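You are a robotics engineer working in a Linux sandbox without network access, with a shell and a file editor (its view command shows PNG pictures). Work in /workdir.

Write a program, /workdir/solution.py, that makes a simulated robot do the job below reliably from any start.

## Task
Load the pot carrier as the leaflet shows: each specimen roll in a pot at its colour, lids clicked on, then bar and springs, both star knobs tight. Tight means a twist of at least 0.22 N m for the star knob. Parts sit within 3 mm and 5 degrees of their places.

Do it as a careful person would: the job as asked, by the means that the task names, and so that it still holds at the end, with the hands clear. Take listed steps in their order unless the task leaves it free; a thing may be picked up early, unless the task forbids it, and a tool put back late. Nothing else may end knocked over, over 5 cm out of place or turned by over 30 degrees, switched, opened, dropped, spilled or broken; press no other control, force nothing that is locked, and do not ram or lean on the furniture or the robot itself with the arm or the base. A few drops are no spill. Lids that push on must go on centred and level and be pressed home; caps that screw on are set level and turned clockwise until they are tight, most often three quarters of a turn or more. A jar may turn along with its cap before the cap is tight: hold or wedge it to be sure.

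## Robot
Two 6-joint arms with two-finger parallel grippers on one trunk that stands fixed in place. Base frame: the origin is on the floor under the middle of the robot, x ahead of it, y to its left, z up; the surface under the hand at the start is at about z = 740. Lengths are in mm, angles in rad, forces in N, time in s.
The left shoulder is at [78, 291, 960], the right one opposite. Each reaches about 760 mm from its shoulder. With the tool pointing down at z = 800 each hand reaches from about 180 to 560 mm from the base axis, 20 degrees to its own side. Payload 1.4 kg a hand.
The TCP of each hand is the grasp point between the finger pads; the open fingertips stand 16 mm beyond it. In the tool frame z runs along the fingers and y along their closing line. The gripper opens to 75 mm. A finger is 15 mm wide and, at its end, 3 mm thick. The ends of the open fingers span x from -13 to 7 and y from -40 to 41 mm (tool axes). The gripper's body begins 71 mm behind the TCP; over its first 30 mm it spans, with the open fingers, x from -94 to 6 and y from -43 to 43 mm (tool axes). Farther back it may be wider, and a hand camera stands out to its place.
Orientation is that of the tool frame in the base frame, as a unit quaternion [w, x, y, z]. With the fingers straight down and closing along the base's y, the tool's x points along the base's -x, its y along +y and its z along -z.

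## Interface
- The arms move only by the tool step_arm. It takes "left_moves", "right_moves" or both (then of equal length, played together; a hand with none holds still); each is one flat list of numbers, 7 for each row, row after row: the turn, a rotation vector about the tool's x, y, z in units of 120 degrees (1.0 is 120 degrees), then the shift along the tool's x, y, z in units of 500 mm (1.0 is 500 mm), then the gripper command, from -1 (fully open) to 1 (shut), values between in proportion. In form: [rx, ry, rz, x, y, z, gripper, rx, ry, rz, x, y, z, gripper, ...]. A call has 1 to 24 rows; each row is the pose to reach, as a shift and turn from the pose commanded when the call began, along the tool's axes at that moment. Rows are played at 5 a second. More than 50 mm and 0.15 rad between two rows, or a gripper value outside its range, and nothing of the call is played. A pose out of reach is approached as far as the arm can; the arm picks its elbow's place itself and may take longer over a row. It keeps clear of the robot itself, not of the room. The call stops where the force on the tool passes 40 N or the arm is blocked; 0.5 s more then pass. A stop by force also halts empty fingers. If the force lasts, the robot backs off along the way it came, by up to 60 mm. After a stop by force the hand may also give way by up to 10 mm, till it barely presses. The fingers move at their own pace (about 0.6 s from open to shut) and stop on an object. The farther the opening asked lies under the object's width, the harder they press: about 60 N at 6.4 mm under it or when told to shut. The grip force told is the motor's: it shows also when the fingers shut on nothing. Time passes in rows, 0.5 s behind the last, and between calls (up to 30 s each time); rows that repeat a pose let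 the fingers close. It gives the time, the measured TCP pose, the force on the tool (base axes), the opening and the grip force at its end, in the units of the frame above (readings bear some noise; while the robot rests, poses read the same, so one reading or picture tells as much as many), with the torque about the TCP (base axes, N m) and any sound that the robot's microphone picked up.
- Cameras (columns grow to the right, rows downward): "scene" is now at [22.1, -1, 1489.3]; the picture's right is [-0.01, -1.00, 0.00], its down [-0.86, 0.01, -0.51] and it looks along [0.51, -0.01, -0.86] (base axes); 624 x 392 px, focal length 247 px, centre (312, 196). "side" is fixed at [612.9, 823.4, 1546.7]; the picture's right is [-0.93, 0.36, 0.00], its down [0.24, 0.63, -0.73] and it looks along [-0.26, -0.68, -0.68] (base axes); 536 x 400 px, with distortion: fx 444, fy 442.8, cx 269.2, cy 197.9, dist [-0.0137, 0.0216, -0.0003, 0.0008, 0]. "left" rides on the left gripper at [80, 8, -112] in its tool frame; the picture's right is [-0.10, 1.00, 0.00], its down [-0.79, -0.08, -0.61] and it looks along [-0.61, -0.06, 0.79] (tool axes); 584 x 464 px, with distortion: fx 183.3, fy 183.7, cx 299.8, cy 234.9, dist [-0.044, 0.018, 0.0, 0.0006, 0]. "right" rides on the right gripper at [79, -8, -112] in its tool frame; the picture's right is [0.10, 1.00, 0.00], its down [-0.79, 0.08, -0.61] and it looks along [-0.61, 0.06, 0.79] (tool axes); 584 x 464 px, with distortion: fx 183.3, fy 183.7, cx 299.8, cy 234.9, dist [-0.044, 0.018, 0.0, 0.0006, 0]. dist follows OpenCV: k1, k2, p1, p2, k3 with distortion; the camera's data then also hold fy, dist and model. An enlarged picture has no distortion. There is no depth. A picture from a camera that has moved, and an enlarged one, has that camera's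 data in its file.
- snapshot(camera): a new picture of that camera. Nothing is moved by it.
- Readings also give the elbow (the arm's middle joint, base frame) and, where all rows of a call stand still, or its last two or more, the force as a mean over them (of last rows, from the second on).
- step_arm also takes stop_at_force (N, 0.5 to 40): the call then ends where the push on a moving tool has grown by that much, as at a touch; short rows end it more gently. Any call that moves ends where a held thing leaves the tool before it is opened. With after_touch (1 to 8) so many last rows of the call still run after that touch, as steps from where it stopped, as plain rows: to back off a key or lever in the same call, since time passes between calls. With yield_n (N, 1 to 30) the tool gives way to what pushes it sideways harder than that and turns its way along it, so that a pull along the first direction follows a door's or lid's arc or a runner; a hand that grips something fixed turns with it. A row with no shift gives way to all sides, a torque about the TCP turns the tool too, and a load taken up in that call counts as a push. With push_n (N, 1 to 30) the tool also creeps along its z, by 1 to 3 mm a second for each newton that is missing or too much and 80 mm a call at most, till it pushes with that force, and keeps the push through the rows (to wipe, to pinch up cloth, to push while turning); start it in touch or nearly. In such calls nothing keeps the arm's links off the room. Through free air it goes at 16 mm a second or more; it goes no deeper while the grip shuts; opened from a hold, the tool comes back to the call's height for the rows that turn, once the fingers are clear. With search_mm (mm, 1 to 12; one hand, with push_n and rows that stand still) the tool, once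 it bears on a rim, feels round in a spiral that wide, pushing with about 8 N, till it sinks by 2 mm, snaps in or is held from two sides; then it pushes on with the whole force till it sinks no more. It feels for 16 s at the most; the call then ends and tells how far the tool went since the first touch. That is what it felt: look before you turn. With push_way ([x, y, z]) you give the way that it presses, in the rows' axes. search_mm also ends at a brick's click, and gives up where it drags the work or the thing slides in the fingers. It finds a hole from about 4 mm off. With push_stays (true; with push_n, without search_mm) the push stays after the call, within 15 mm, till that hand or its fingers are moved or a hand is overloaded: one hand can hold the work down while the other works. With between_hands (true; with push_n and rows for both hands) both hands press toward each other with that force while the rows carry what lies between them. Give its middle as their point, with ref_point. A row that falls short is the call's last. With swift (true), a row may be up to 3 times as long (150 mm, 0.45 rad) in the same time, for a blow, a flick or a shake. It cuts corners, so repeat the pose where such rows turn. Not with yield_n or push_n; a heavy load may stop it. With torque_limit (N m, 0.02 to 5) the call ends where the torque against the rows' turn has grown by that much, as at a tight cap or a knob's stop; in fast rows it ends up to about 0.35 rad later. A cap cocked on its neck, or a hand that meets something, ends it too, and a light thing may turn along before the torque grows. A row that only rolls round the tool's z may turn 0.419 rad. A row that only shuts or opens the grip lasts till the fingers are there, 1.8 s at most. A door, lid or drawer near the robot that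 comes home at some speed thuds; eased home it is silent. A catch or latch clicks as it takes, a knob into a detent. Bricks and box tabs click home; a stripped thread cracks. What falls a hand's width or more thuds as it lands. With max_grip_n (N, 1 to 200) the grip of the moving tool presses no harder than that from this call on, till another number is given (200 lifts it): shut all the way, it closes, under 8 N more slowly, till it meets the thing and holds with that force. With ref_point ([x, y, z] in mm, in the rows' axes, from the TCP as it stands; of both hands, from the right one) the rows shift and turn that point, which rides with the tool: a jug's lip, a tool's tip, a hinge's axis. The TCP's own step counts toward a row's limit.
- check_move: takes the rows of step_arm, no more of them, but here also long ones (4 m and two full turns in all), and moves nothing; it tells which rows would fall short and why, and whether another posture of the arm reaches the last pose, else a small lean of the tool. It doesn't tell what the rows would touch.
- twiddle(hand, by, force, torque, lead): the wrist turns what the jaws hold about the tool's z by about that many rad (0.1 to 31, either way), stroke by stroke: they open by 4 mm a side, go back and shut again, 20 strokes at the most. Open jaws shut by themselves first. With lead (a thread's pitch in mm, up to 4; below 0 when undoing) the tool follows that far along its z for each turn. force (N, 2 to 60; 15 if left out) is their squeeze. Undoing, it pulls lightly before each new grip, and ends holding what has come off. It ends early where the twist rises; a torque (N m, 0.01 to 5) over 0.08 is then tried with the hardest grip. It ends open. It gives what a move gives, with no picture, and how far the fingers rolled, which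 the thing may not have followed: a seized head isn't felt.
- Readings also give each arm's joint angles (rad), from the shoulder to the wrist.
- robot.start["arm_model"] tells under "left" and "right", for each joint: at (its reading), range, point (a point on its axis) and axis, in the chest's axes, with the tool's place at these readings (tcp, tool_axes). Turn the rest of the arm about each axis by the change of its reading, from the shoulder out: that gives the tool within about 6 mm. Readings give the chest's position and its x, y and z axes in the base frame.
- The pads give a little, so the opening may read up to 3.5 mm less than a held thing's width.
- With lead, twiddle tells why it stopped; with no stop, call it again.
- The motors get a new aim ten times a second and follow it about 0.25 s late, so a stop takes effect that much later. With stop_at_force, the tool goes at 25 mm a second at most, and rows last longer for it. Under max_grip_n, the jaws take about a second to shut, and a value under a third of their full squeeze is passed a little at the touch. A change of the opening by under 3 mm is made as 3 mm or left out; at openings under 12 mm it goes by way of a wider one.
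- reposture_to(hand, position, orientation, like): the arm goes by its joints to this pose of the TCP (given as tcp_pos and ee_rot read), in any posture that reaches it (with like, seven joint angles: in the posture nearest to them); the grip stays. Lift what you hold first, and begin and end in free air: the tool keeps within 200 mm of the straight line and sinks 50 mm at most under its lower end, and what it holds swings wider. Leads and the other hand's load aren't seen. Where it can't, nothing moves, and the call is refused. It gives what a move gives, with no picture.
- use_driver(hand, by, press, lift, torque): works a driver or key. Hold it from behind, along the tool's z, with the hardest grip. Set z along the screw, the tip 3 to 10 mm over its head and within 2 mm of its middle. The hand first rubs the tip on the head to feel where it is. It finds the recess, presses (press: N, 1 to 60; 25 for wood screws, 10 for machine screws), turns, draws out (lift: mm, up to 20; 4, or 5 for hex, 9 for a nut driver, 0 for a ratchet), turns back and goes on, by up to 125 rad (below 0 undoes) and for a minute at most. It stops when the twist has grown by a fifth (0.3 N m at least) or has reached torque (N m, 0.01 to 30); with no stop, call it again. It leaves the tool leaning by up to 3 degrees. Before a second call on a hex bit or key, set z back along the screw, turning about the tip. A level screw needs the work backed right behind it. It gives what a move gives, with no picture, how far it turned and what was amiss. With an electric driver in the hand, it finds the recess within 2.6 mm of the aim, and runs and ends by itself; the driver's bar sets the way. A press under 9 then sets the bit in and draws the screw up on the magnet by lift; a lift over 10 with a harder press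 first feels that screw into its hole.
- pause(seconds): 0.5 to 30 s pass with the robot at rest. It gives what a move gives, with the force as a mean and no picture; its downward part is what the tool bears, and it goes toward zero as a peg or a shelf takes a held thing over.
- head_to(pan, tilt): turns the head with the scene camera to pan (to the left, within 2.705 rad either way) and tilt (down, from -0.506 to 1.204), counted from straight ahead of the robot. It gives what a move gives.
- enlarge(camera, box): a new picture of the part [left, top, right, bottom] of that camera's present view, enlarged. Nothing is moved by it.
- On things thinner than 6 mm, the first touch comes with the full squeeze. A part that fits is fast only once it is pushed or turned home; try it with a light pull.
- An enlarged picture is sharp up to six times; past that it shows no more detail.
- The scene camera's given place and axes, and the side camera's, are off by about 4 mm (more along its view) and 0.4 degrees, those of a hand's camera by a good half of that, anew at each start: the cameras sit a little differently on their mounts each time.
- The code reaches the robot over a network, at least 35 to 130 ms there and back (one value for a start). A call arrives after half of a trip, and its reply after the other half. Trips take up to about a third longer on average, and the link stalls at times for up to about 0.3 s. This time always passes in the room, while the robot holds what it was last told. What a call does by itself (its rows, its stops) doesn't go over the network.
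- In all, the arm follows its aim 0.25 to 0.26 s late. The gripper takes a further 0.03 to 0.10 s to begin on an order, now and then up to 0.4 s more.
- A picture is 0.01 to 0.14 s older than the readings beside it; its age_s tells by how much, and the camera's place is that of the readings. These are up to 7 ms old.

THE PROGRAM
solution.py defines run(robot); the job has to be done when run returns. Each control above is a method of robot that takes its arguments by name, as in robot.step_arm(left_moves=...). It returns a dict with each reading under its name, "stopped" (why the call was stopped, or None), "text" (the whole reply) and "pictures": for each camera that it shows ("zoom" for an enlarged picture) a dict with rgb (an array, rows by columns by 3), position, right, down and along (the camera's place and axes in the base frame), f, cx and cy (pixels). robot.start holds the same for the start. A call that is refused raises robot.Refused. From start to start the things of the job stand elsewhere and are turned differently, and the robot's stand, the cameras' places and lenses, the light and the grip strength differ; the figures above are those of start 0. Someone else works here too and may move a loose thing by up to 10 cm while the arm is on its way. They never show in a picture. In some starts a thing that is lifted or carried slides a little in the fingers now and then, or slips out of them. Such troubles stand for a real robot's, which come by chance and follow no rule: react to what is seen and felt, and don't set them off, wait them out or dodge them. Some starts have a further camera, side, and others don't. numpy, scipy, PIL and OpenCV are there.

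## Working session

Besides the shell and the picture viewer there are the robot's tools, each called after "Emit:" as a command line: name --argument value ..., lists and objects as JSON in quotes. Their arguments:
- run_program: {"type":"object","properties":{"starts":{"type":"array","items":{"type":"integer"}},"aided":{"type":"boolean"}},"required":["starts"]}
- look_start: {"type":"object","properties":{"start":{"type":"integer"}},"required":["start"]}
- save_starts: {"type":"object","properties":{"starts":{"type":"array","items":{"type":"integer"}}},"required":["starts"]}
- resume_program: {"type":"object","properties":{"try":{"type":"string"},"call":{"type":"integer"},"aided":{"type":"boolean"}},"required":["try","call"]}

Start 0 reads:
time_s: 0.0
left_tcp_pos: [298.4, 152.7, 1022.5]
left_ee_rot: [0.004, 0.0, 1.0, -0.002]
left_wrist_force: [0.0, 0.3, 1.0]
left_moment: [0.04, 0.02, 0.01]
left_gripper_width: 75.0
left_gripper_force: 0.1
left_joint angles: [0.482, 0.182, 0.0, 1.456, 1.496, 1.573, 0.482]
left_elbow: [119.9, 268.9, 1220.1]
right_tcp_pos: [279.5, -437.3, 1020.5]
right_ee_rot: [0.001, 0.001, 1.0, -0.006]
right_wrist_force: [-0.3, -0.3, -0.3]
right_moment: [-0.02, 0.01, 0.02]
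right_gripper_width: 75.0
right_gripper_force: 0.1
right_joint angles: [-0.475, 0.099, 0.0, 1.56, 1.477, 1.581, -0.473]
right_elbow: [101.0, -321.1, 1223.1]
chest position: [0.1, 0.0, 960.1]
chest axes: [[1.0, 0.0004, 0.0], [-0.0004, 1.0, 0.0], [0.0, 0.0, 1.0]]
head pan, tilt: [-0.016, 1.035]
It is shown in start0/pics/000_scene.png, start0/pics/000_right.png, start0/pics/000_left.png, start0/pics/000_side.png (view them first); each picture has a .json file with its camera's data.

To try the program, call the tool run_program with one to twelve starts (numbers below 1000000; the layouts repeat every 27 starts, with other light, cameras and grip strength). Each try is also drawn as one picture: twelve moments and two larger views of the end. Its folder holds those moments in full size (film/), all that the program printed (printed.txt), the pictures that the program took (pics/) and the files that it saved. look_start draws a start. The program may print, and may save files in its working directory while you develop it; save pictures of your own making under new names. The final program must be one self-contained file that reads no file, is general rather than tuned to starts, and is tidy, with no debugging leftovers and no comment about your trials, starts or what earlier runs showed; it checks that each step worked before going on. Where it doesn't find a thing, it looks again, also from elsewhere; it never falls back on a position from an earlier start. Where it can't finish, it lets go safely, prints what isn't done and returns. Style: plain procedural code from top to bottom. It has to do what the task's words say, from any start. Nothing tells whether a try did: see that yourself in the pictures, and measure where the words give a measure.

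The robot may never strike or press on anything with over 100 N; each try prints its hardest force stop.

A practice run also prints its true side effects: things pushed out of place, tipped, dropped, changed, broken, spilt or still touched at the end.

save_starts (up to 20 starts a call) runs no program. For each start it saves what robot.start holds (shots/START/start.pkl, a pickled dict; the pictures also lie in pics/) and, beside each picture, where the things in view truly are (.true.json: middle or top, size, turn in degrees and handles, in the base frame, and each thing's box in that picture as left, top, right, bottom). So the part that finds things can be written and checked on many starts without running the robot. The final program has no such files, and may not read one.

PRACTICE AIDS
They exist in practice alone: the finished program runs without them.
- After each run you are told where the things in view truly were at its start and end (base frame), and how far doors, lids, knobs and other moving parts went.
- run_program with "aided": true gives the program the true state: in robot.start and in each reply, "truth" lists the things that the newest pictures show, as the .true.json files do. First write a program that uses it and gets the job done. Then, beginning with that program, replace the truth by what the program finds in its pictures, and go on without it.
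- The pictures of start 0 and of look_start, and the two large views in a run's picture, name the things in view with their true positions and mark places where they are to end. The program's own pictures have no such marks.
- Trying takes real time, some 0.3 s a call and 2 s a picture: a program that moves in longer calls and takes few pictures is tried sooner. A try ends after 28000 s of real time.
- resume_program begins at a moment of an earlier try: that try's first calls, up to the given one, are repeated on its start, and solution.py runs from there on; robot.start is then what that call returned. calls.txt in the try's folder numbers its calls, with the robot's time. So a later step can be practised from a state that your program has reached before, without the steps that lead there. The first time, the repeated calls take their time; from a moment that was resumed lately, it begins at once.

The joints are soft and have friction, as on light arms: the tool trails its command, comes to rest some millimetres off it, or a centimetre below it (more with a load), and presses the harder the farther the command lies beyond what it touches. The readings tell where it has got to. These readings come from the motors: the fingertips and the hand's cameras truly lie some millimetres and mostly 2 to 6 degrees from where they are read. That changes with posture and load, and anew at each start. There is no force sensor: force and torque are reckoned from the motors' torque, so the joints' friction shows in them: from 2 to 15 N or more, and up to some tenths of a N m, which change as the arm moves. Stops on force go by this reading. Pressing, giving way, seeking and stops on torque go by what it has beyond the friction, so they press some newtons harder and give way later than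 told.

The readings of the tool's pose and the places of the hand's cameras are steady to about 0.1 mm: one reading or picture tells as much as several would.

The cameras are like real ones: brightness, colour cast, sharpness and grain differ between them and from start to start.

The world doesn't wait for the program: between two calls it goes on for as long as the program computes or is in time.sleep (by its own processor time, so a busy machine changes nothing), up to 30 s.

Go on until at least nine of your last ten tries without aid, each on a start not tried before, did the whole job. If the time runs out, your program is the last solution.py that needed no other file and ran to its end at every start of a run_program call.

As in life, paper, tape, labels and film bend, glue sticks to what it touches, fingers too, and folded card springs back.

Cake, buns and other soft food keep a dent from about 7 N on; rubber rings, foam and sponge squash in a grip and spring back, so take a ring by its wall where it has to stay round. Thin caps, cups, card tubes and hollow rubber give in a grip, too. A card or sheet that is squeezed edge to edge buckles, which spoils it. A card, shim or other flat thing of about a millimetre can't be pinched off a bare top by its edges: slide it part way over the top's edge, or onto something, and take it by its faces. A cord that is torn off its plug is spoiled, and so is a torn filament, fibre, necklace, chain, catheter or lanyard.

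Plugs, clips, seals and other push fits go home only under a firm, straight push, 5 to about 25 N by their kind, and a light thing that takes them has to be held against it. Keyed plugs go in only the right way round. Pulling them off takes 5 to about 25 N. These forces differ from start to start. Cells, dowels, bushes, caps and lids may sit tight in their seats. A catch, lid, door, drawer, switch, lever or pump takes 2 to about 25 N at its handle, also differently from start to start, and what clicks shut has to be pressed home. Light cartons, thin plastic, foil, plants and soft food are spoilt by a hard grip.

```bash
cd /workdir; ls -laR . | head -50; cat start0/pics/*.json
```

```text
.:
total 16
drwxr-xr-x  4 agent agent 4096 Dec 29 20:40 .
drwxr-xr-x 22 root  root  4096 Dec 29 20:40 ..
drwxr-xr-x  2 agent agent 4096 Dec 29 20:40 pics
drwxr-xr-x  3 agent agent 4096 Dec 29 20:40 start0

./pics:
total 8
drwxr-xr-x 2 agent agent 4096 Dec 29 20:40 .
drwxr-xr-x 4 agent agent 4096 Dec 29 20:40 ..

./start0:
total 12
drwxr-xr-x 3 agent agent 4096 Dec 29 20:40 .
drwxr-xr-x 4 agent agent 4096 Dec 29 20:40 ..
drwxr-xr-x 2 agent agent 4096 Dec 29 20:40 pics

./start0/pics:
total 1596
drwxr-xr-x 2 agent agent   4096 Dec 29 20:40 .
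drwxr-xr-x 3 agent agent   4096 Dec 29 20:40 ..
-rw-r--r-- 1 agent agent    271 Jan  1  1970 000_left.json
-rw-r--r-- 1 agent agent 429874 Jan  1  1970 000_left.png
-rw-r--r-- 1 agent agent    271 Jan  1  1970 000_right.json
-rw-r--r-- 1 agent agent 402580 Jan  1  1970 000_right.png
-rw-r--r-- 1 agent agent    195 Jan  1  1970 000_scene.json
-rw-r--r-- 1 agent agent 437691 Jan  1  1970 000_scene.png
-rw-r--r-- 1 agent agent    274 Jan  1  1970 000_side.json
-rw-r--r-- 1 agent agent 334488 Jan  1  1970 000_side.png
{"position": [216.4, 160.8, 1132.9], "right": [0.0964, 0.9954, -0.0022], "down": [0.7812, -0.0743, 0.6198], "along": [0.6167, -0.0614, -0.7848], "f": 183.3, "cx": 299.8, "cy": 234.9, "fy": 183.7, "dist": [-0.044, 0.018, 0.0, 0.0006, 0], "model": "radial", "age_s": 0.016}{"position": [200.3, -444.4, 1132.8], "right": [-0.0965, 0.9952, -0.0134], "down": [0.7861, 0.0845, 0.6124], "along": [0.6107, 0.0485, -0.7905], "f": 183.3, "cx": 299.8, "cy": 234.9, "fy": 183.7, "dist": [-0.044, 0.018, 0.0, 0.0006, 0], "model": "radial", "age_s": 0.021}{"position": [22.1, -1.0, 1489.3], "right": [-0.0149, -0.9999, 0.0], "down": [-0.8596, 0.0128, -0.5108], "along": [0.5108, -0.0076, -0.8597], "f": 247.1, "cx": 312.0, "cy": 196.0, "age_s": 0.019}{"position": [612.9, 823.4, 1546.7], "right": [-0.9331, 0.3597, 0.0], "down": [0.2448, 0.6349, -0.7328], "along": [-0.2636, -0.6838, -0.6804], "f": 444.0, "cx": 269.2, "cy": 197.9, "fy": 442.8, "dist": [-0.0137, 0.0216, -0.0003, 0.0008, 0], "model": "radial", "age_s": 0.04}
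```

View /workdir/start0/pics/000_scene.png

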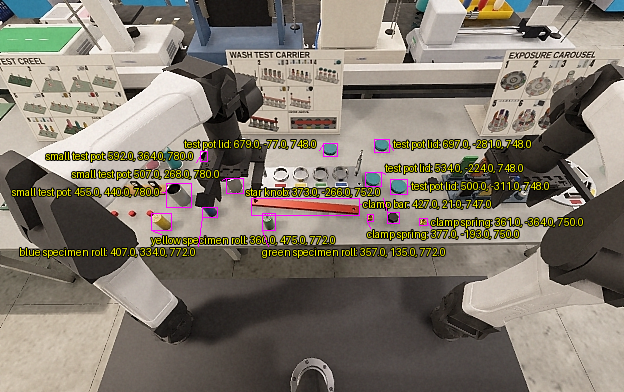

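View /workdir/start0/pics/000_right.png

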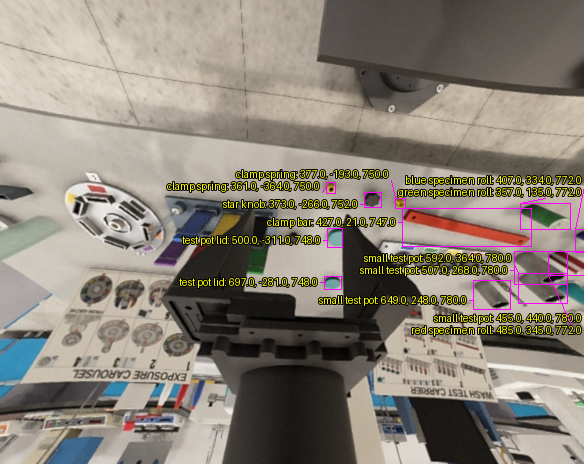

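View /workdir/start0/pics/000_left.png

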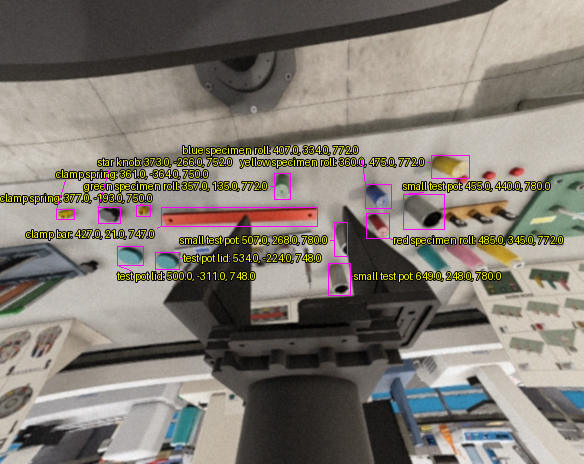

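View /workdir/start0/pics/000_side.png

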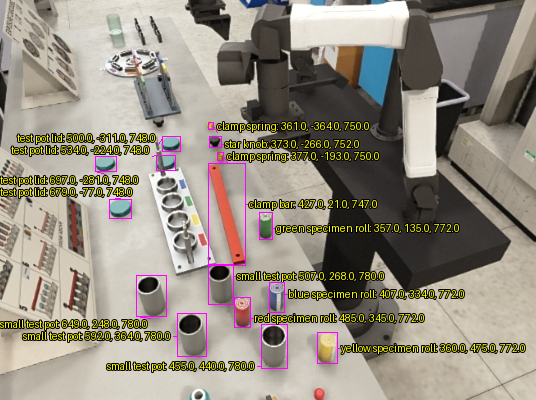

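Emit:
save_starts --starts '[0,1,2,3,4,5,6,7,8,9,10,11,12,13,14,15,16,17,18,19]'

```text
shots/0: start.pkl, pics/000_scene.true.json, pics/000_right.true.json, pics/000_left.true.json, pics/000_side.true.json
shots/1: start.pkl, pics/000_scene.true.json, pics/000_right.true.json, pics/000_left.true.json, pics/000_side.true.json
shots/2: start.pkl, pics/000_scene.true.json, pics/000_right.true.json, pics/000_left.true.json, pics/000_side.true.json
shots/3: start.pkl, pics/000_scene.true.json, pics/000_right.true.json, pics/000_left.true.json, pics/000_side.true.json
shots/4: start.pkl, pics/000_scene.true.json, pics/000_right.true.json, pics/000_left.true.json, pics/000_side.true.json
shots/5: start.pkl, pics/000_scene.true.json, pics/000_right.true.json, pics/000_left.true.json, pics/000_side.true.json
shots/6: start.pkl, pics/000_scene.true.json, pics/000_right.true.json, pics/000_left.true.json, pics/000_side.true.json
shots/7: start.pkl, pics/000_scene.true.json, pics/000_right.true.json, pics/000_left.true.json, pics/000_side.true.json
shots/8: start.pkl, pics/000_scene.true.json, pics/000_right.true.json, pics/000_left.true.json, pics/000_side.true.json
shots/9: start.pkl, pics/000_scene.true.json, pics/000_right.true.json, pics/000_left.true.json, pics/000_side.true.json
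shots/10: start.pkl, pics/000_scene.true.json, pics/000_right.true.json, pics/000_left.true.json, pics/000_side.true.json
shots/11: start.pkl, pics/000_scene.true.json, pics/000_right.true.json, pics/000_left.true.json, pics/000_side.true.json
shots/12: start.pkl, pics/000_scene.true.json, pics/000_right.true.json, pics/000_left.true.json, pics/000_side.true.json
shots/13: start.pkl, pics/000_scene.true.json, pics/000_right.true.json, pics/000_left.true.json, pics/000_side.true.json
shots/14: start.pkl, pics/000_scene.true.json, pics/000_right.true.json, pics/000_left.true.json, pics/000_side.true.json
shots/15: start.pkl, pics/000_scene.true.json, pics/000_right.true.json, pics/000_left.true.json, pics/000_side.true.json
shots/16: start.pkl, pics/000_scene.true.json, pics/000_right.true.json, pics/000_left.true.json, pics/000_side.true.json
shots/17: start.pkl, pics/000_scene.true.json, pics/000_right.true.json, pics/000_left.true.json, pics/000_side.true.json
shots/18: start.pkl, pics/000_scene.true.json, pics/000_right.true.json, pics/000_left.true.json, pics/000_side.true.json
shots/19: start.pkl, pics/000_scene.true.json, pics/000_right.true.json, pics/000_left.true.json, pics/000_side.true.json
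```

```bash
cd /workdir; nproc; free -g; python3 -c "import sys,numpy,scipy,cv2,PIL;print(sys.version,numpy.__version__,scipy.__version__,cv2.__version__,PIL.__version__)"; pip list 2>/dev/null | head -50
```

```text
2
               total        used        free      shared  buff/cache   available
Mem:               3           0           3           0           0           3
Swap:              0           0           0
3.13.15 (main, Aug  5 2026, 12:25:43) [GCC 15.3.0] 2.3.5 1.16.1 4.12.0 12.3.0
```

```bash
cd /workdir; ls shots/0 shots/0/pics; cat shots/0/pics/000_scene.true.json | python3 -m json.tool --compact | head -c 8000; echo; python3 -c "
import pickle
d=pickle.load(open('shots/0/start.pkl','rb'))
for k,v in d.items():
    if k=='pictures':
        for c,p in v.items(): print(c,{a:(b if a!='rgb' else b.shape) for a,b in p.items()})
    else: print(k,repr(v))
"
```

```text
shots/0:
pics
start.pkl

shots/0/pics:
000_left.json
000_left.png
000_left.true.json
000_right.json
000_right.png
000_right.true.json
000_scene.json
000_scene.png
000_scene.true.json
000_side.json
000_side.png
000_side.true.json
{"time_s":0.0,"things":[{"name":"small test pot","centre":[455.0,440.0,780.0],"size":[46.0,46.0,80.0],"yaw":69.0,"tilt":0,"foot_top_z":[740.0,820.0],"box":[166,183,191,207]},{"name":"red specimen roll","centre":[485.0,345.0,772.0],"size":[31.0,31.0,64.0],"yaw":-11.0,"tilt":0,"foot_top_z":[740.0,803.0]},{"name":"small test pot","centre":[507.0,268.0,780.0],"size":[46.0,46.0,80.0],"yaw":36.0,"tilt":0,"foot_top_z":[740.0,820.0],"box":[226,178,243,193]},{"name":"yellow specimen roll","centre":[360.0,475.0,772.0],"size":[31.0,31.0,64.0],"yaw":-159.0,"tilt":0,"foot_top_z":[740.0,803.0],"box":[151,213,171,230]},{"name":"small test pot","centre":[592.0,364.0,780.0],"size":[46.0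,46.0,80.0],"yaw":97.0,"tilt":0,"foot_top_z":[740.0,820.0],"box":[200,151,207,161]},{"name":"green specimen roll","centre":[357.0,135.0,772.0],"size":[31.0,31.0,64.0],"yaw":61.0,"tilt":0,"foot_top_z":[740.0,803.0],"box":[262,213,275,230]},{"name":"small test pot","centre":[649.0,248.0,780.0],"size":[46.0,46.0,80.0],"yaw":128.0,"tilt":0,"foot_top_z":[740.0,820.0]},{"name":"blue specimen roll","centre":[407.0,334.0,772.0],"size":[31.0,31.0,64.0],"yaw":175.0,"tilt":0,"foot_top_z":[740.0,803.0],"box":[202,207,217,217]},{"name":"clamp bar","centre":[427.0,21.0,747.0],"size":[364.0,28.0,14.0],"yaw":-96.0,"tilt":0,"foot_top_z":[740.0,754.0],"box":[251,198,359,215]},{"name":"clamp spring","centre":[377.0,-193.0,750.0],"size":[18.0,17.0,20.0],"yaw":92.0,"tilt":0,"foot_top_z":[740.0,760.0],"box":[367,214,373,221]},{"name":"clamp spring","centre":[361.0,-364.0,750.0],"size":[18.0,17.0,20.0],"yaw":81.0,"tilt":0,"foot_top_z":[740.0,760.0],"box":[419,218,427,225]},{"name":"test pot lid","centre":[534.0,-224.0,748.0],"size":[54.0,54.0,16.0],"yaw":-101.0,"tilt":0,"foot_top_z":[740.0,756.0],"box":[365,172,381,186]},{"name":"test pot lid","centre":[500.0,-311.0,748.0],"size":[54.0,54.0,16.0],"yaw":-79.0,"tilt":0,"foot_top_z":[740.0,756.0],"box":[390,179,407,194]},{"name":"test pot lid","centre":[679.0,-77.0,748.0],"size":[54.0,54.0,16.0],"yaw":-33.0,"tilt":0,"foot_top_z":[740.0,756.0],"box":[323,143,337,156]},{"name":"test pot lid","centre":[697.0,-281.0,748.0],"size":[54.0,54.0,16.0],"yaw":-75.0,"tilt":0,"foot_top_z":[740.0,756.0],"box":[374,139,389,152]},{"name":"star knob","centre":[373.0,-266.0,752.0],"size":[36.0,36.0,25.0],"yaw":-22.0,"tilt":0,"foot_top_z":[740.0,765.0],"box":[387,212,399,223]}]}

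stopped None
text 'time_s: 0.0\nleft_tcp_pos: [298.4, 152.7, 1022.5]\nleft_ee_rot: [0.004, 0.0, 1.0, -0.002]\nleft_wrist_force: [0.0, 0.3, 1.0]\nleft_moment: [0.04, 0.02, 0.01]\nleft_gripper_width: 75.0\nleft_gripper_force: 0.1\nleft_joint angles: [0.482, 0.182, 0.0, 1.456, 1.496, 1.573, 0.482]\nleft_elbow: [119.9, 268.9, 1220.1]\nright_tcp_pos: [279.5, -437.3, 1020.5]\nright_ee_rot: [0.001, 0.001, 1.0, -0.006]\nright_wrist_force: [-0.3, -0.3, -0.3]\nright_moment: [-0.02, 0.01, 0.02]\nright_gripper_width: 75.0\nright_gripper_force: 0.1\nright_joint angles: [-0.475, 0.099, 0.0, 1.56, 1.477, 1.581, -0.473]\nright_elbow: [101.0, -321.1, 1223.1]\nchest position: [0.1, 0.0, 960.1]\nchest axes: [[1.0, 0.0004, 0.0], [-0.0004, 1.0, 0.0], [0.0, 0.0, 1.0]]\nhead pan, tilt: [-0.016, 1.035]'
time_s 0.0
left_tcp_pos [298.4, 152.7, 1022.5]
left_ee_rot [0.004, 0.0, 1.0, -0.002]
left_wrist_force [0.0, 0.3, 1.0]
left_moment [0.04, 0.02, 0.01]
left_gripper_width 75.0
left_gripper_force 0.1
left_joint angles [0.482, 0.182, 0.0, 1.456, 1.496, 1.573, 0.482]
left_elbow [119.9, 268.9, 1220.1]
right_tcp_pos [279.5, -437.3, 1020.5]
right_ee_rot [0.001, 0.001, 1.0, -0.006]
right_wrist_force [-0.3, -0.3, -0.3]
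right_moment [-0.02, 0.01, 0.02]
right_gripper_width 75.0
right_gripper_force 0.1
right_joint angles [-0.475, 0.099, 0.0, 1.56, 1.477, 1.581, -0.473]
right_elbow [101.0, -321.1, 1223.1]
chest position [0.1, 0.0, 960.1]
chest axes [[1.0, 0.0004, 0.0], [-0.0004, 1.0, 0.0], [0.0, 0.0, 1.0]]
head pan, tilt [-0.016, 1.035]
scene {'position': array([ 2.2100e+01, -1.0000e+00,  1.4893e+03]), 'right': array([-0.0149, -0.9999,  0.    ]), 'down': array([-0.8596,  0.0128, -0.5108]), 'along': array([ 0.5108, -0.0076, -0.8597]), 'f': 247.1, 'cx': 312.0, 'cy': 196.0, 'age_s': 0.019, 'rgb': (392, 624, 3)}
right {'position': array([ 200.3, -444.4, 1132.8]), 'right': array([-0.0965,  0.9952, -0.0134]), 'down': array([0.7861, 0.0845, 0.6124]), 'along': array([ 0.6107,  0.0485, -0.7905]), 'f': 183.3, 'cx': 299.8, 'cy': 234.9, 'fy': 183.7, 'dist': array([-0.044 ,  0.018 ,  0.    ,  0.0006,  0.    ]), 'model': 'radial', 'age_s': 0.021, 'rgb': (464, 584, 3)}
left {'position': array([ 216.4,  160.8, 1132.9]), 'right': array([ 0.0964,  0.9954, -0.0022]), 'down': array([ 0.7812, -0.0743,  0.6198]), 'along': array([ 0.6167, -0.0614, -0.7848]), 'f': 183.3, 'cx': 299.8, 'cy': 234.9, 'fy': 183.7, 'dist': array([-0.044 ,  0.018 ,  0.    ,  0.0006,  0.    ]), 'model': 'radial', 'age_s': 0.016, 'rgb': (464, 584, 3)}
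side {'position': array([ 612.9,  823.4, 1546.7]), 'right': array([-0.9331,  0.3597,  0.    ]), 'down': array([ 0.2448,  0.6349, -0.7328]), 'along': array([-0.2636, -0.6838, -0.6804]), 'f': 444.0, 'cx': 269.2, 'cy': 197.9, 'fy': 442.8, 'dist': array([-0.0137,  0.0216, -0.0003,  0.0008,  0.    ]), 'model': 'radial', 'age_s': 0.04, 'rgb': (400, 536, 3)}
arm_model {'left': {'at': [0.48154, 0.18169, 0.0, 1.45543, 1.49505, 1.57237, 0.48154], 'range': [[-2.58309, 3.01942], [-1.53589, 2.05949], [0.0, 0.0], [0.03491, 3.05433], [-1.53589, 1.53589], [0.03491, 3.10669], [-2.05949, 2.05949]], 'point': [[60.0, 300.0, -40.9], [77.7, 290.7, 0.0], [77.7, 290.7, 0.0], [120.0, 268.6, 259.7], [340.2, 153.5, 303.3], [375.8, 134.9, 229.6], [341.1, 153.1, 194.0]], 'axis': [[0.0, 0.0, -1.0], [0.4632, 0.8863, 0.0], [0.0, 0.0, 0.0], [0.4632, 0.8863, 0.0], [0.4632, 0.8863, 0.0], [0.8862, -0.4632, 0.0093], [-0.009, 0.0029, 1.0]], 'slides': [False, False, False, False, False, False, False], 'tcp': [298.3, 152.8, 62.6], 'tool_axes': [[-1.0, 0.0, -0.009], [0.0, 1.0, -0.0029], [0.009, -0.0029, -1.0]]}, 'right': {'at': [-0.47525, 0.09931, 0.0, 1.5598, 1.47568, 1.58179, -0.47316], 'range': [[-2.58309, 3.01942], [-1.53589, 2.05949], [0.0, 0.0], [0.03491, 3.05433], [-1.53589, 1.53589], [0.03491, 3.10669], [-2.05949, 2.05949]], 'point': [[60.0, -300.0, -40.9], [77.8, -309.1, 0.0], [77.8, -309.1, 0.0], [101.1, -321.1, 262.7], [322.8, -435.2, 300.9], [358.3, -453.5, 227.1], [323.2, -435.9, 191.6]], 'axis': [[0.0, 0.0, 1.0], [0.4576, 0.8892, 0.0], [0.0, 0.0, 0.0], [0.4576, 0.8892, 0.0], [0.4576, 0.8892, 0.0], [-0.8892, 0.4575, -0.0068], [0.001, -0.0129, -0.9999]], 'slides': [False, False, False, False, False, False, False], 'tcp': [279.4, -437.5, 60.5], 'tool_axes': [[-1.0, 0.0022, -0.001], [0.0022, 0.9999, -0.0129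], [0.001, -0.0129, -0.9999]]}}
```

Emit:
save_starts --starts '[20,21,22,23,24,25,26]'

```text
shots/20: start.pkl, pics/000_scene.true.json, pics/000_right.true.json, pics/000_left.true.json, pics/000_side.true.json
shots/21: start.pkl, pics/000_scene.true.json, pics/000_right.true.json, pics/000_left.true.json, pics/000_side.true.json
shots/22: start.pkl, pics/000_scene.true.json, pics/000_right.true.json, pics/000_left.true.json, pics/000_side.true.json
shots/23: start.pkl, pics/000_scene.true.json, pics/000_right.true.json, pics/000_left.true.json, pics/000_side.true.json
shots/24: start.pkl, pics/000_scene.true.json, pics/000_right.true.json, pics/000_left.true.json, pics/000_side.true.json
shots/25: start.pkl, pics/000_scene.true.json, pics/000_right.true.json, pics/000_left.true.json, pics/000_side.true.json
shots/26: start.pkl, pics/000_scene.true.json, pics/000_right.true.json, pics/000_left.true.json, pics/000_side.true.json
```

```bash
cd /workdir; cat > lay.py <<'E'
import json,glob,pickle
for s in range(27):
    d=pickle.load(open(f'shots/{s}/start.pkl','rb'))
    th={}
    for f in glob.glob(f'shots/{s}/pics/*.true.json'):
        j=json.load(open(f))
        for t in j['things']:
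            th[(t['name'],tuple(t['centre']))]=t
        ex=[k for k in j if k not in('time_s','things')]
        if ex: print(ex)
    print('---',s,list(d['pictures']),d['left_tcp_pos'],d['right_tcp_pos'],d['chest position'],d['head pan, tilt'])
    by={}
    for (n,c),t in sorted(th.items()):
        by.setdefault(n,[]).append((c[0],c[1],c[2],t['yaw']))
    if s<8:
      for n,v in by.items(): print('  ',n,th[(n,v[0][:3])]['size'],[tuple(int(x) for x in a) for a in v])
    else:
      print({n:len(v) for n,v in by.items()})
E
python3 lay.py
```

```text
--- 0 ['scene', 'right', 'left', 'side'] [298.4, 152.7, 1022.5] [279.5, -437.3, 1020.5] [0.1, 0.0, 960.1] [-0.016, 1.035]
   blue specimen roll [31.0, 31.0, 64.0] [(407, 334, 772, 175)]
   clamp bar [364.0, 28.0, 14.0] [(427, 21, 747, -96)]
   clamp spring [18.0, 17.0, 20.0] [(361, -364, 750, 81), (377, -193, 750, 92)]
   green specimen roll [31.0, 31.0, 64.0] [(357, 135, 772, 61)]
   red specimen roll [31.0, 31.0, 64.0] [(485, 345, 772, -11)]
   small test pot [46.0, 46.0, 80.0] [(455, 440, 780, 69), (507, 268, 780, 36), (592, 364, 780, 97), (649, 248, 780, 128)]
   star knob [36.0, 36.0, 25.0] [(373, -266, 752, -22)]
   test pot lid [54.0, 54.0, 16.0] [(500, -311, 748, -79), (534, -224, 748, -101), (679, -77, 748, -33), (697, -281, 748, -75)]
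   yellow specimen roll [31.0, 31.0, 64.0] [(360, 475, 772, -159)]
--- 1 ['scene', 'right', 'left', 'side'] [272.2, 193.7, 1022.2] [255.1, -98.3, 1022.6] [-0.1, 0.1, 960.0] [0.22, 1.038]
   blue specimen roll [31.0, 31.0, 64.0] [(369, 307, 772, -135)]
   clamp bar [364.0, 28.0, 14.0] [(453, 24, 747, -89)]
   clamp spring [18.0, 17.0, 20.0] [(350, -233, 750, 12), (360, -181, 750, -82)]
   green specimen roll [31.0, 31.0, 64.0] [(392, 180, 772, 59)]
   red specimen roll [31.0, 31.0, 64.0] [(448, 250, 772, 49)]
   small test pot [46.0, 46.0, 80.0] [(430, 377, 780, 20), (552, 318, 780, 106), (630, 276, 780, -27), (649, 472, 780, 141)]
   star knob [36.0, 36.0, 25.0] [(431, -219, 752, 16)]
   test pot lid [54.0, 54.0, 16.0] [(468, -350, 748, 3), (519, -226, 748, 105), (649, -250, 748, -157), (719, -396, 748, 132)]
   yellow specimen roll [31.0, 31.0, 64.0] [(364, 435, 772, -45)]
--- 2 ['scene', 'right', 'left', 'side'] [222.8, 500.7, 1022.9] [398.2, -299.5, 883.5] [-0.1, -0.1, 960.1] [0.297, 1.094]
   blue specimen roll [31.0, 31.0, 64.0] [(379, 269, 772, -86)]
   clamp bar [364.0, 28.0, 14.0] [(283, 96, 747, -79)]
   clamp spring [18.0, 17.0, 20.0] [(230, -241, 750, -57), (393, -199, 750, -109)]
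   green specimen roll [31.0, 31.0, 64.0] [(493, 300, 772, -43)]
   red specimen roll [31.0, 31.0, 64.0] [(329, 345, 772, -94)]
   small test pot [46.0, 46.0, 80.0] [(439, 380, 780, 178), (504, 453, 780, -80), (551, 151, 780, 102), (607, 385, 780, 146)]
   star knob [36.0, 36.0, 25.0] [(251, -133, 752, -74)]
   test pot lid [54.0, 54.0, 16.0] [(324, -166, 748, -87), (523, -225, 748, -74), (585, -74, 748, -118), (629, -260, 748, -35)]
   yellow specimen roll [31.0, 31.0, 64.0] [(266, 537, 772, 88)]
--- 3 ['scene', 'right', 'left', 'side'] [291.6, 419.1, 1020.8] [299.5, -256.2, 1022.4] [-0.1, -0.2, 960.0] [-0.082, 1.016]
   blue specimen roll [31.0, 31.0, 64.0] [(511, 114, 772, -74)]
   clamp bar [364.0, 28.0, 14.0] [(417, -134, 747, -86)]
   clamp spring [18.0, 17.0, 20.0] [(326, -434, 750, -61), (475, -403, 750, -135)]
   green specimen roll [31.0, 31.0, 64.0] [(334, 80, 772, 95)]
   red specimen roll [31.0, 31.0, 64.0] [(436, 94, 772, 1)]
   small test pot [46.0, 46.0, 80.0] [(520, 200, 780, -8), (595, 323, 780, -150), (638, 106, 780, 88), (738, 231, 780, -76)]
   star knob [36.0, 36.0, 25.0] [(401, -399, 752, -164)]
   test pot lid [54.0, 54.0, 16.0] [(509, -313, 748, -108), (536, -452, 748, -166), (669, -391, 748, -2), (790, -387, 748, 161)]
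   yellow specimen roll [31.0, 31.0, 64.0] [(330, 195, 772, -16)]
--- 4 ['scene', 'right', 'left', 'side'] [249.8, 471.2, 1020.7] [269.3, -449.6, 1019.2] [0.0, 0.2, 959.9] [-0.056, 1.169]
   blue specimen roll [31.0, 31.0, 64.0] [(271, 207, 772, 151)]
   clamp bar [364.0, 28.0, 14.0] [(419, -26, 747, -87)]
   clamp spring [18.0, 17.0, 20.0] [(326, -190, 750, 140), (348, -485, 750, 89)]
   green specimen roll [31.0, 31.0, 64.0] [(349, 180, 772, -149)]
   red specimen roll [31.0, 31.0, 64.0] [(382, 279, 772, 73)]
   small test pot [46.0, 46.0, 80.0] [(354, 417, 780, 174), (483, 239, 780, -99), (484, 359, 780, -172), (648, 252, 780, -7)]
   star knob [36.0, 36.0, 25.0] [(310, -243, 752, -117)]
   test pot lid [54.0, 54.0, 16.0] [(388, -283, 748, 76), (532, -350, 748, 106), (585, -462, 748, 163), (689, -381, 748, -88)]
   yellow specimen roll [31.0, 31.0, 64.0] [(311, 334, 772, 80)]
--- 5 ['scene', 'right', 'left', 'side'] [264.6, 455.3, 1019.8] [256.1, -467.1, 1022.0] [-0.2, 0.1, 960.1] [-0.059, 0.824]
   blue specimen roll [31.0, 31.0, 64.0] [(482, 222, 772, -178)]
   clamp bar [364.0, 28.0, 14.0] [(427, -67, 747, -89)]
   clamp spring [18.0, 17.0, 20.0] [(371, -410, 750, -113), (480, -260, 750, 134)]
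   green specimen roll [31.0, 31.0, 64.0] [(541, 175, 772, 103)]
   red specimen roll [31.0, 31.0, 64.0] [(381, 254, 772, -14)]
   small test pot [46.0, 46.0, 80.0] [(410, 177, 780, -79), (537, 333, 780, -142), (561, 251, 780, -40), (747, 164, 780, -90)]
   star knob [36.0, 36.0, 25.0] [(479, -348, 752, 36)]
   test pot lid [54.0, 54.0, 16.0] [(575, -381, 748, 30), (640, -475, 748, 16), (667, -212, 748, 99), (749, -199, 748, -179)]
   yellow specimen roll [31.0, 31.0, 64.0] [(524, 427, 772, -137)]
--- 6 ['scene', 'right', 'left', 'side'] [263.8, 456.9, 1019.8] [301.9, -143.1, 1022.2] [0.1, -0.0, 960.0] [0.009, 1.15]
   blue specimen roll [31.0, 31.0, 64.0] [(362, 327, 772, 90)]
   clamp bar [364.0, 28.0, 14.0] [(359, -27, 747, -91)]
   clamp spring [18.0, 17.0, 20.0] [(286, -368, 750, -165), (337, -316, 750, 138)]
   green specimen roll [31.0, 31.0, 64.0] [(422, 110, 772, -85)]
   red specimen roll [31.0, 31.0, 64.0] [(289, 212, 772, 41)]
   small test pot [46.0, 46.0, 80.0] [(418, 231, 780, -178), (456, 312, 780, -158), (588, 352, 780, -125), (607, 131, 780, -78)]
   star knob [36.0, 36.0, 25.0] [(449, -228, 752, -67)]
   test pot lid [54.0, 54.0, 16.0] [(445, -397, 748, -16), (534, -274, 748, -57), (551, -487, 748, 75), (642, -240, 748, 42)]
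   yellow specimen roll [31.0, 31.0, 64.0] [(368, 427, 772, 72)]
--- 7 ['scene', 'right', 'left', 'side'] [255.9, 386.5, 1021.6] [398.1, -301.8, 883.4] [-0.0, 0.1, 959.9] [0.798, 0.941]
   blue specimen roll [31.0, 31.0, 64.0] [(84, 589, 772, 136)]
   clamp bar [364.0, 28.0, 14.0] [(354, 311, 747, -45)]
   clamp spring [18.0, 17.0, 20.0] [(466, 263, 750, 8), (584, 65, 750, -2)]
   green specimen roll [31.0, 31.0, 64.0] [(225, 500, 772, 150)]
   red specimen roll [31.0, 31.0, 64.0] [(160, 548, 772, -1)]
   small test pot [46.0, 46.0, 80.0] [(60, 684, 780, 43), (180, 663, 780, 71), (204, 829, 780, -20), (273, 576, 780, -134)]
   star knob [36.0, 36.0, 25.0] [(443, 114, 752, -41)]
   test pot lid [54.0, 54.0, 16.0] [(559, 228, 748, -114), (616, 333, 748, 174), (718, 197, 748, -58), (776, 143, 748, -47)]
   yellow specimen roll [31.0, 31.0, 64.0] [(-17, 587, 772, 26)]
--- 8 ['scene', 'right', 'left', 'side'] [265.5, 61.1, 1022.7] [279.4, -180.1, 1021.9] [0.0, -0.0, 959.9] [-0.26, 1.075]
{'blue specimen roll': 1, 'clamp bar': 1, 'clamp spring': 2, 'green specimen roll': 1, 'red specimen roll': 1, 'small test pot': 4, 'star knob': 1, 'test pot lid': 4, 'yellow specimen roll': 1}
--- 9 ['scene', 'right', 'left', 'side'] [272.2, 446.9, 1020.1] [303.0, -143.7, 1022.3] [0.0, 0.0, 959.9] [-0.11, 1.019]
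{'blue specimen roll': 1, 'clamp bar': 1, 'clamp spring': 2, 'green specimen roll': 1, 'red specimen roll': 1, 'small test pot': 4, 'star knob': 1, 'test pot lid': 4, 'yellow specimen roll': 1}
--- 10 ['scene', 'right', 'left', 'side'] [279.9, 432.9, 1018.4] [237.6, -489.0, 1020.9] [-0.1, 0.1, 959.9] [-0.122, 1.031]
{'blue specimen roll': 1, 'clamp bar': 1, 'clamp spring': 2, 'green specimen roll': 1, 'red specimen roll': 1, 'small test pot': 4, 'star knob': 1, 'test pot lid': 4, 'yellow specimen roll': 1}
--- 11 ['scene', 'right', 'left', 'side'] [266.0, 70.5, 1022.3] [295.8, -261.0, 1022.4] [0.1, 0.1, 960.1] [-0.052, 0.993]
{'blue specimen roll': 1, 'clamp bar': 1, 'clamp spring': 2, 'green specimen roll': 1, 'red specimen roll': 1, 'small test pot': 4, 'star knob': 1, 'test pot lid': 4, 'yellow specimen roll': 1}
--- 12 ['scene', 'right', 'left', 'side'] [277.5, 184.4, 1022.3] [258.1, -89.2, 1022.1] [-0.0, -0.1, 960.0] [0.084, 1.042]
{'blue specimen roll': 1, 'clamp bar': 1, 'clamp spring': 2, 'green specimen roll': 1, 'red specimen roll': 1, 'small test pot': 4, 'star knob': 1, 'test pot lid': 4, 'yellow specimen roll': 1}
--- 13 ['scene', 'right', 'left', 'side'] [277.6, 441.9, 1020.6] [280.1, -182.1, 1022.4] [-0.0, 0.1, 959.9] [-0.206, 0.869]
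{'blue specimen roll': 1, 'clamp bar': 1, 'clamp spring': 2, 'green specimen roll': 1, 'red specimen roll': 1, 'small test pot': 4, 'star knob': 1, 'test pot lid': 4, 'yellow specimen roll': 1}
--- 14 ['scene', 'right', 'left', 'side'] [299.9, 150.8, 1022.4] [268.3, -452.4, 1021.5] [0.0, -0.1, 960.0] [-0.042, 1.082]
{'blue specimen roll': 1, 'clamp bar': 1, 'clamp spring': 2, 'green specimen roll': 1, 'red specimen roll': 1, 'small test pot': 4, 'star knob': 1, 'test pot lid': 4, 'yellow specimen roll': 1}
--- 15 ['scene', 'right', 'left', 'side'] [277.4, 183.4, 1021.5] [259.3, -86.2, 1022.2] [-0.2, 0.0, 960.1] [0.25, 1.121]
{'blue specimen roll': 1, 'clamp bar': 1, 'clamp spring': 2, 'green specimen roll': 1, 'red specimen roll': 1, 'small test pot': 4, 'star knob': 1, 'test pot lid': 4, 'yellow specimen roll': 1}
--- 16 ['scene', 'right', 'left', 'side'] [284.2, 431.3, 1022.2] [235.6, -491.3, 1021.8] [0.2, -0.0, 960.1] [-0.361, 1.155]
{'blue specimen roll': 1, 'clamp bar': 1, 'clamp spring': 2, 'green specimen roll': 1, 'red specimen roll': 1, 'small test pot': 4, 'star knob': 1, 'test pot lid': 4, 'yellow specimen roll': 1}
--- 17 ['scene', 'right', 'left', 'side'] [306.1, 300.7, 1021.6] [291.3, -162.2, 1022.3] [-0.0, -0.0, 959.9] [-0.161, 1.009]
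{'blue specimen roll': 1, 'clamp bar': 1, 'clamp spring': 2, 'green specimen roll': 1, 'red specimen roll': 1, 'small test pot': 4, 'star knob': 1, 'test pot lid': 4, 'yellow specimen roll': 1}
--- 18 ['scene', 'right', 'left', 'side'] [285.0, 427.5, 1020.7] [232.2, -492.3, 1022.6] [0.0, -0.2, 960.0] [-0.244, 0.859]
{'blue specimen roll': 1, 'clamp bar': 1, 'clamp spring': 2, 'green specimen roll': 1, 'red specimen roll': 1, 'small test pot': 4, 'star knob': 1, 'test pot lid': 4, 'yellow specimen roll': 1}
--- 19 ['scene', 'right', 'left', 'side'] [277.7, 440.4, 1020.9] [243.6, -484.0, 1021.9] [-0.2, 0.2, 960.1] [-0.34, 0.948]
{'blue specimen roll': 1, 'clamp bar': 1, 'clamp spring': 2, 'green specimen roll': 1, 'red specimen roll': 1, 'small test pot': 4, 'star knob': 1, 'test pot lid': 4, 'yellow specimen roll': 1}
--- 20 ['scene', 'right', 'left', 'side'] [235.3, 490.4, 1021.5] [282.8, -431.6, 1021.0] [-0.1, 0.1, 959.9] [-0.014, 1.178]
{'blue specimen roll': 1, 'clamp bar': 1, 'clamp spring': 2, 'green specimen roll': 1, 'red specimen roll': 1, 'small test pot': 4, 'star knob': 1, 'test pot lid': 4, 'yellow specimen roll': 1}
--- 21 ['scene', 'right', 'left', 'side'] [241.4, 484.1, 1022.3] [279.6, -438.8, 1019.7] [0.1, -0.0, 960.0] [0.112, 0.916]
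{'blue specimen roll': 1, 'clamp bar': 1, 'clamp spring': 2, 'green specimen roll': 1, 'red specimen roll': 1, 'small test pot': 4, 'star knob': 1, 'test pot lid': 4, 'yellow specimen roll': 1}
--- 22 ['scene', 'right', 'left', 'side'] [304.9, 140.4, 1022.2] [305.7, -146.7, 1020.3] [-0.3, 0.1, 960.0] [-0.176, 1.11]
{'blue specimen roll': 1, 'clamp bar': 1, 'clamp spring': 2, 'green specimen roll': 1, 'red specimen roll': 1, 'small test pot': 4, 'star knob': 1, 'test pot lid': 4, 'yellow specimen roll': 1}
--- 23 ['scene', 'right', 'left', 'side'] [255.7, 301.3, 1021.9] [394.5, -301.5, 883.2] [-0.2, -0.3, 960.0] [0.745, 0.843]
{'blue specimen roll': 1, 'clamp bar': 1, 'clamp spring': 2, 'green specimen roll': 1, 'red specimen roll': 1, 'small test pot': 4, 'star knob': 1, 'test pot lid': 4, 'yellow specimen roll': 1}
--- 24 ['scene', 'right', 'left', 'side'] [261.3, 77.2, 1022.8] [250.1, -472.1, 1022.2] [0.0, 0.1, 960.0] [-0.136, 1.066]
{'blue specimen roll': 1, 'clamp bar': 1, 'clamp spring': 2, 'green specimen roll': 1, 'red specimen roll': 1, 'small test pot': 4, 'star knob': 1, 'test pot lid': 4, 'yellow specimen roll': 1}
--- 25 ['scene', 'right', 'left', 'side'] [293.9, 160.9, 1022.3] [264.3, -70.4, 1021.9] [0.2, 0.0, 959.9] [-0.031, 1.044]
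{'blue specimen roll': 1, 'clamp bar': 1, 'clamp spring': 2, 'green specimen roll': 1, 'red specimen roll': 1, 'small test pot': 4, 'star knob': 1, 'test pot lid': 4, 'yellow specimen roll': 1}
--- 26 ['scene', 'right', 'left', 'side'] [278.7, 438.5, 1021.6] [249.1, -112.7, 1022.2] [0.0, 0.1, 959.9] [-0.021, 1.047]
{'blue specimen roll': 1, 'clamp bar': 1, 'clamp spring': 2, 'green specimen roll': 1, 'red specimen roll': 1, 'small test pot': 4, 'star knob': 1, 'test pot lid': 4, 'yellow specimen roll': 1}
```

Emit:
look_start --start 1

```text
time_s: 0.0
left_tcp_pos: [272.2, 193.7, 1022.2]
left_ee_rot: [-0.002, 0.0, 1.0, 0.002]
left_wrist_force: [-0.2, 0.1, -0.7]
left_moment: [-0.04, -0.01, 0.0]
left_gripper_width: 75.0
left_gripper_force: 0.2
left_joint angles: [0.394, 0.033, 0.0, 1.625, 1.487, 1.574, 0.394]
left_elbow: [87.1, 288.8, 1223.9]
right_tcp_pos: [255.1, -98.3, 1022.6]
right_ee_rot: [0.002, 0.0, 1.0, 0.002]
right_wrist_force: [-0.1, 0.2, 0.3]
right_moment: [-0.01, 0.03, 0.0]
right_gripper_width: 75.0
right_gripper_force: 0.1
right_joint angles: [0.702, 0.164, 0.0, 1.477, 1.496, 1.571, 0.7]
right_elbow: [108.1, -259.0, 1220.0]
chest position: [-0.1, 0.1, 960.0]
chest axes: [[1.0, 0.0, 0.0], [0.0, 1.0, 0.0], [0.0, 0.0, 1.0]]
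head pan, tilt: [0.22, 1.038]
pictures: runs/003_start1/pics/000_scene.png, runs/003_start1/pics/000_right.png, runs/003_start1/pics/000_left.png, runs/003_start1/pics/000_side.png
```

View /workdir/runs/003_start1/pics/000_scene.png

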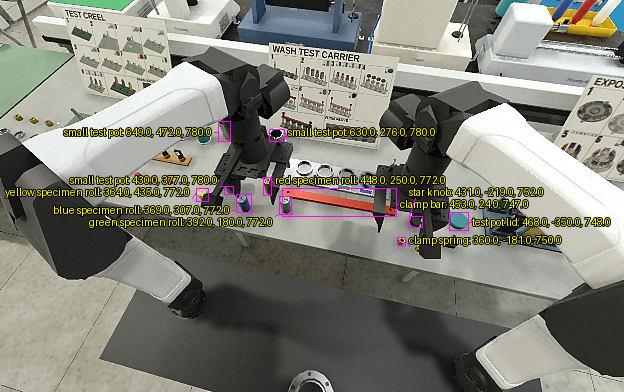

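```bash
cd /workdir; python3 -c "
import pickle,cv2,numpy as np
ims=[]
for s in [0,1,2,3,7,23]:
    d=pickle.load(open(f'shots/{s}/start.pkl','rb'))
    ims.append(d['pictures']['scene']['rgb'])
im=np.vstack([np.hstack(ims[i:i+2]) for i in (0,2,4)])
cv2.imwrite('m.png',cv2.resize(im[...,::-1],None,fx=1.3,fy=1.3,interpolation=cv2.INTER_CUBIC))
d=pickle.load(open(f'shots/0/start.pkl','rb'))
cv2.imwrite('m2.png',cv2.resize(d['pictures']['side']['rgb'][...,::-1],None,fx=3,fy=3,interpolation=cv2.INTER_CUBIC))
"
```

```text
(no output)
```

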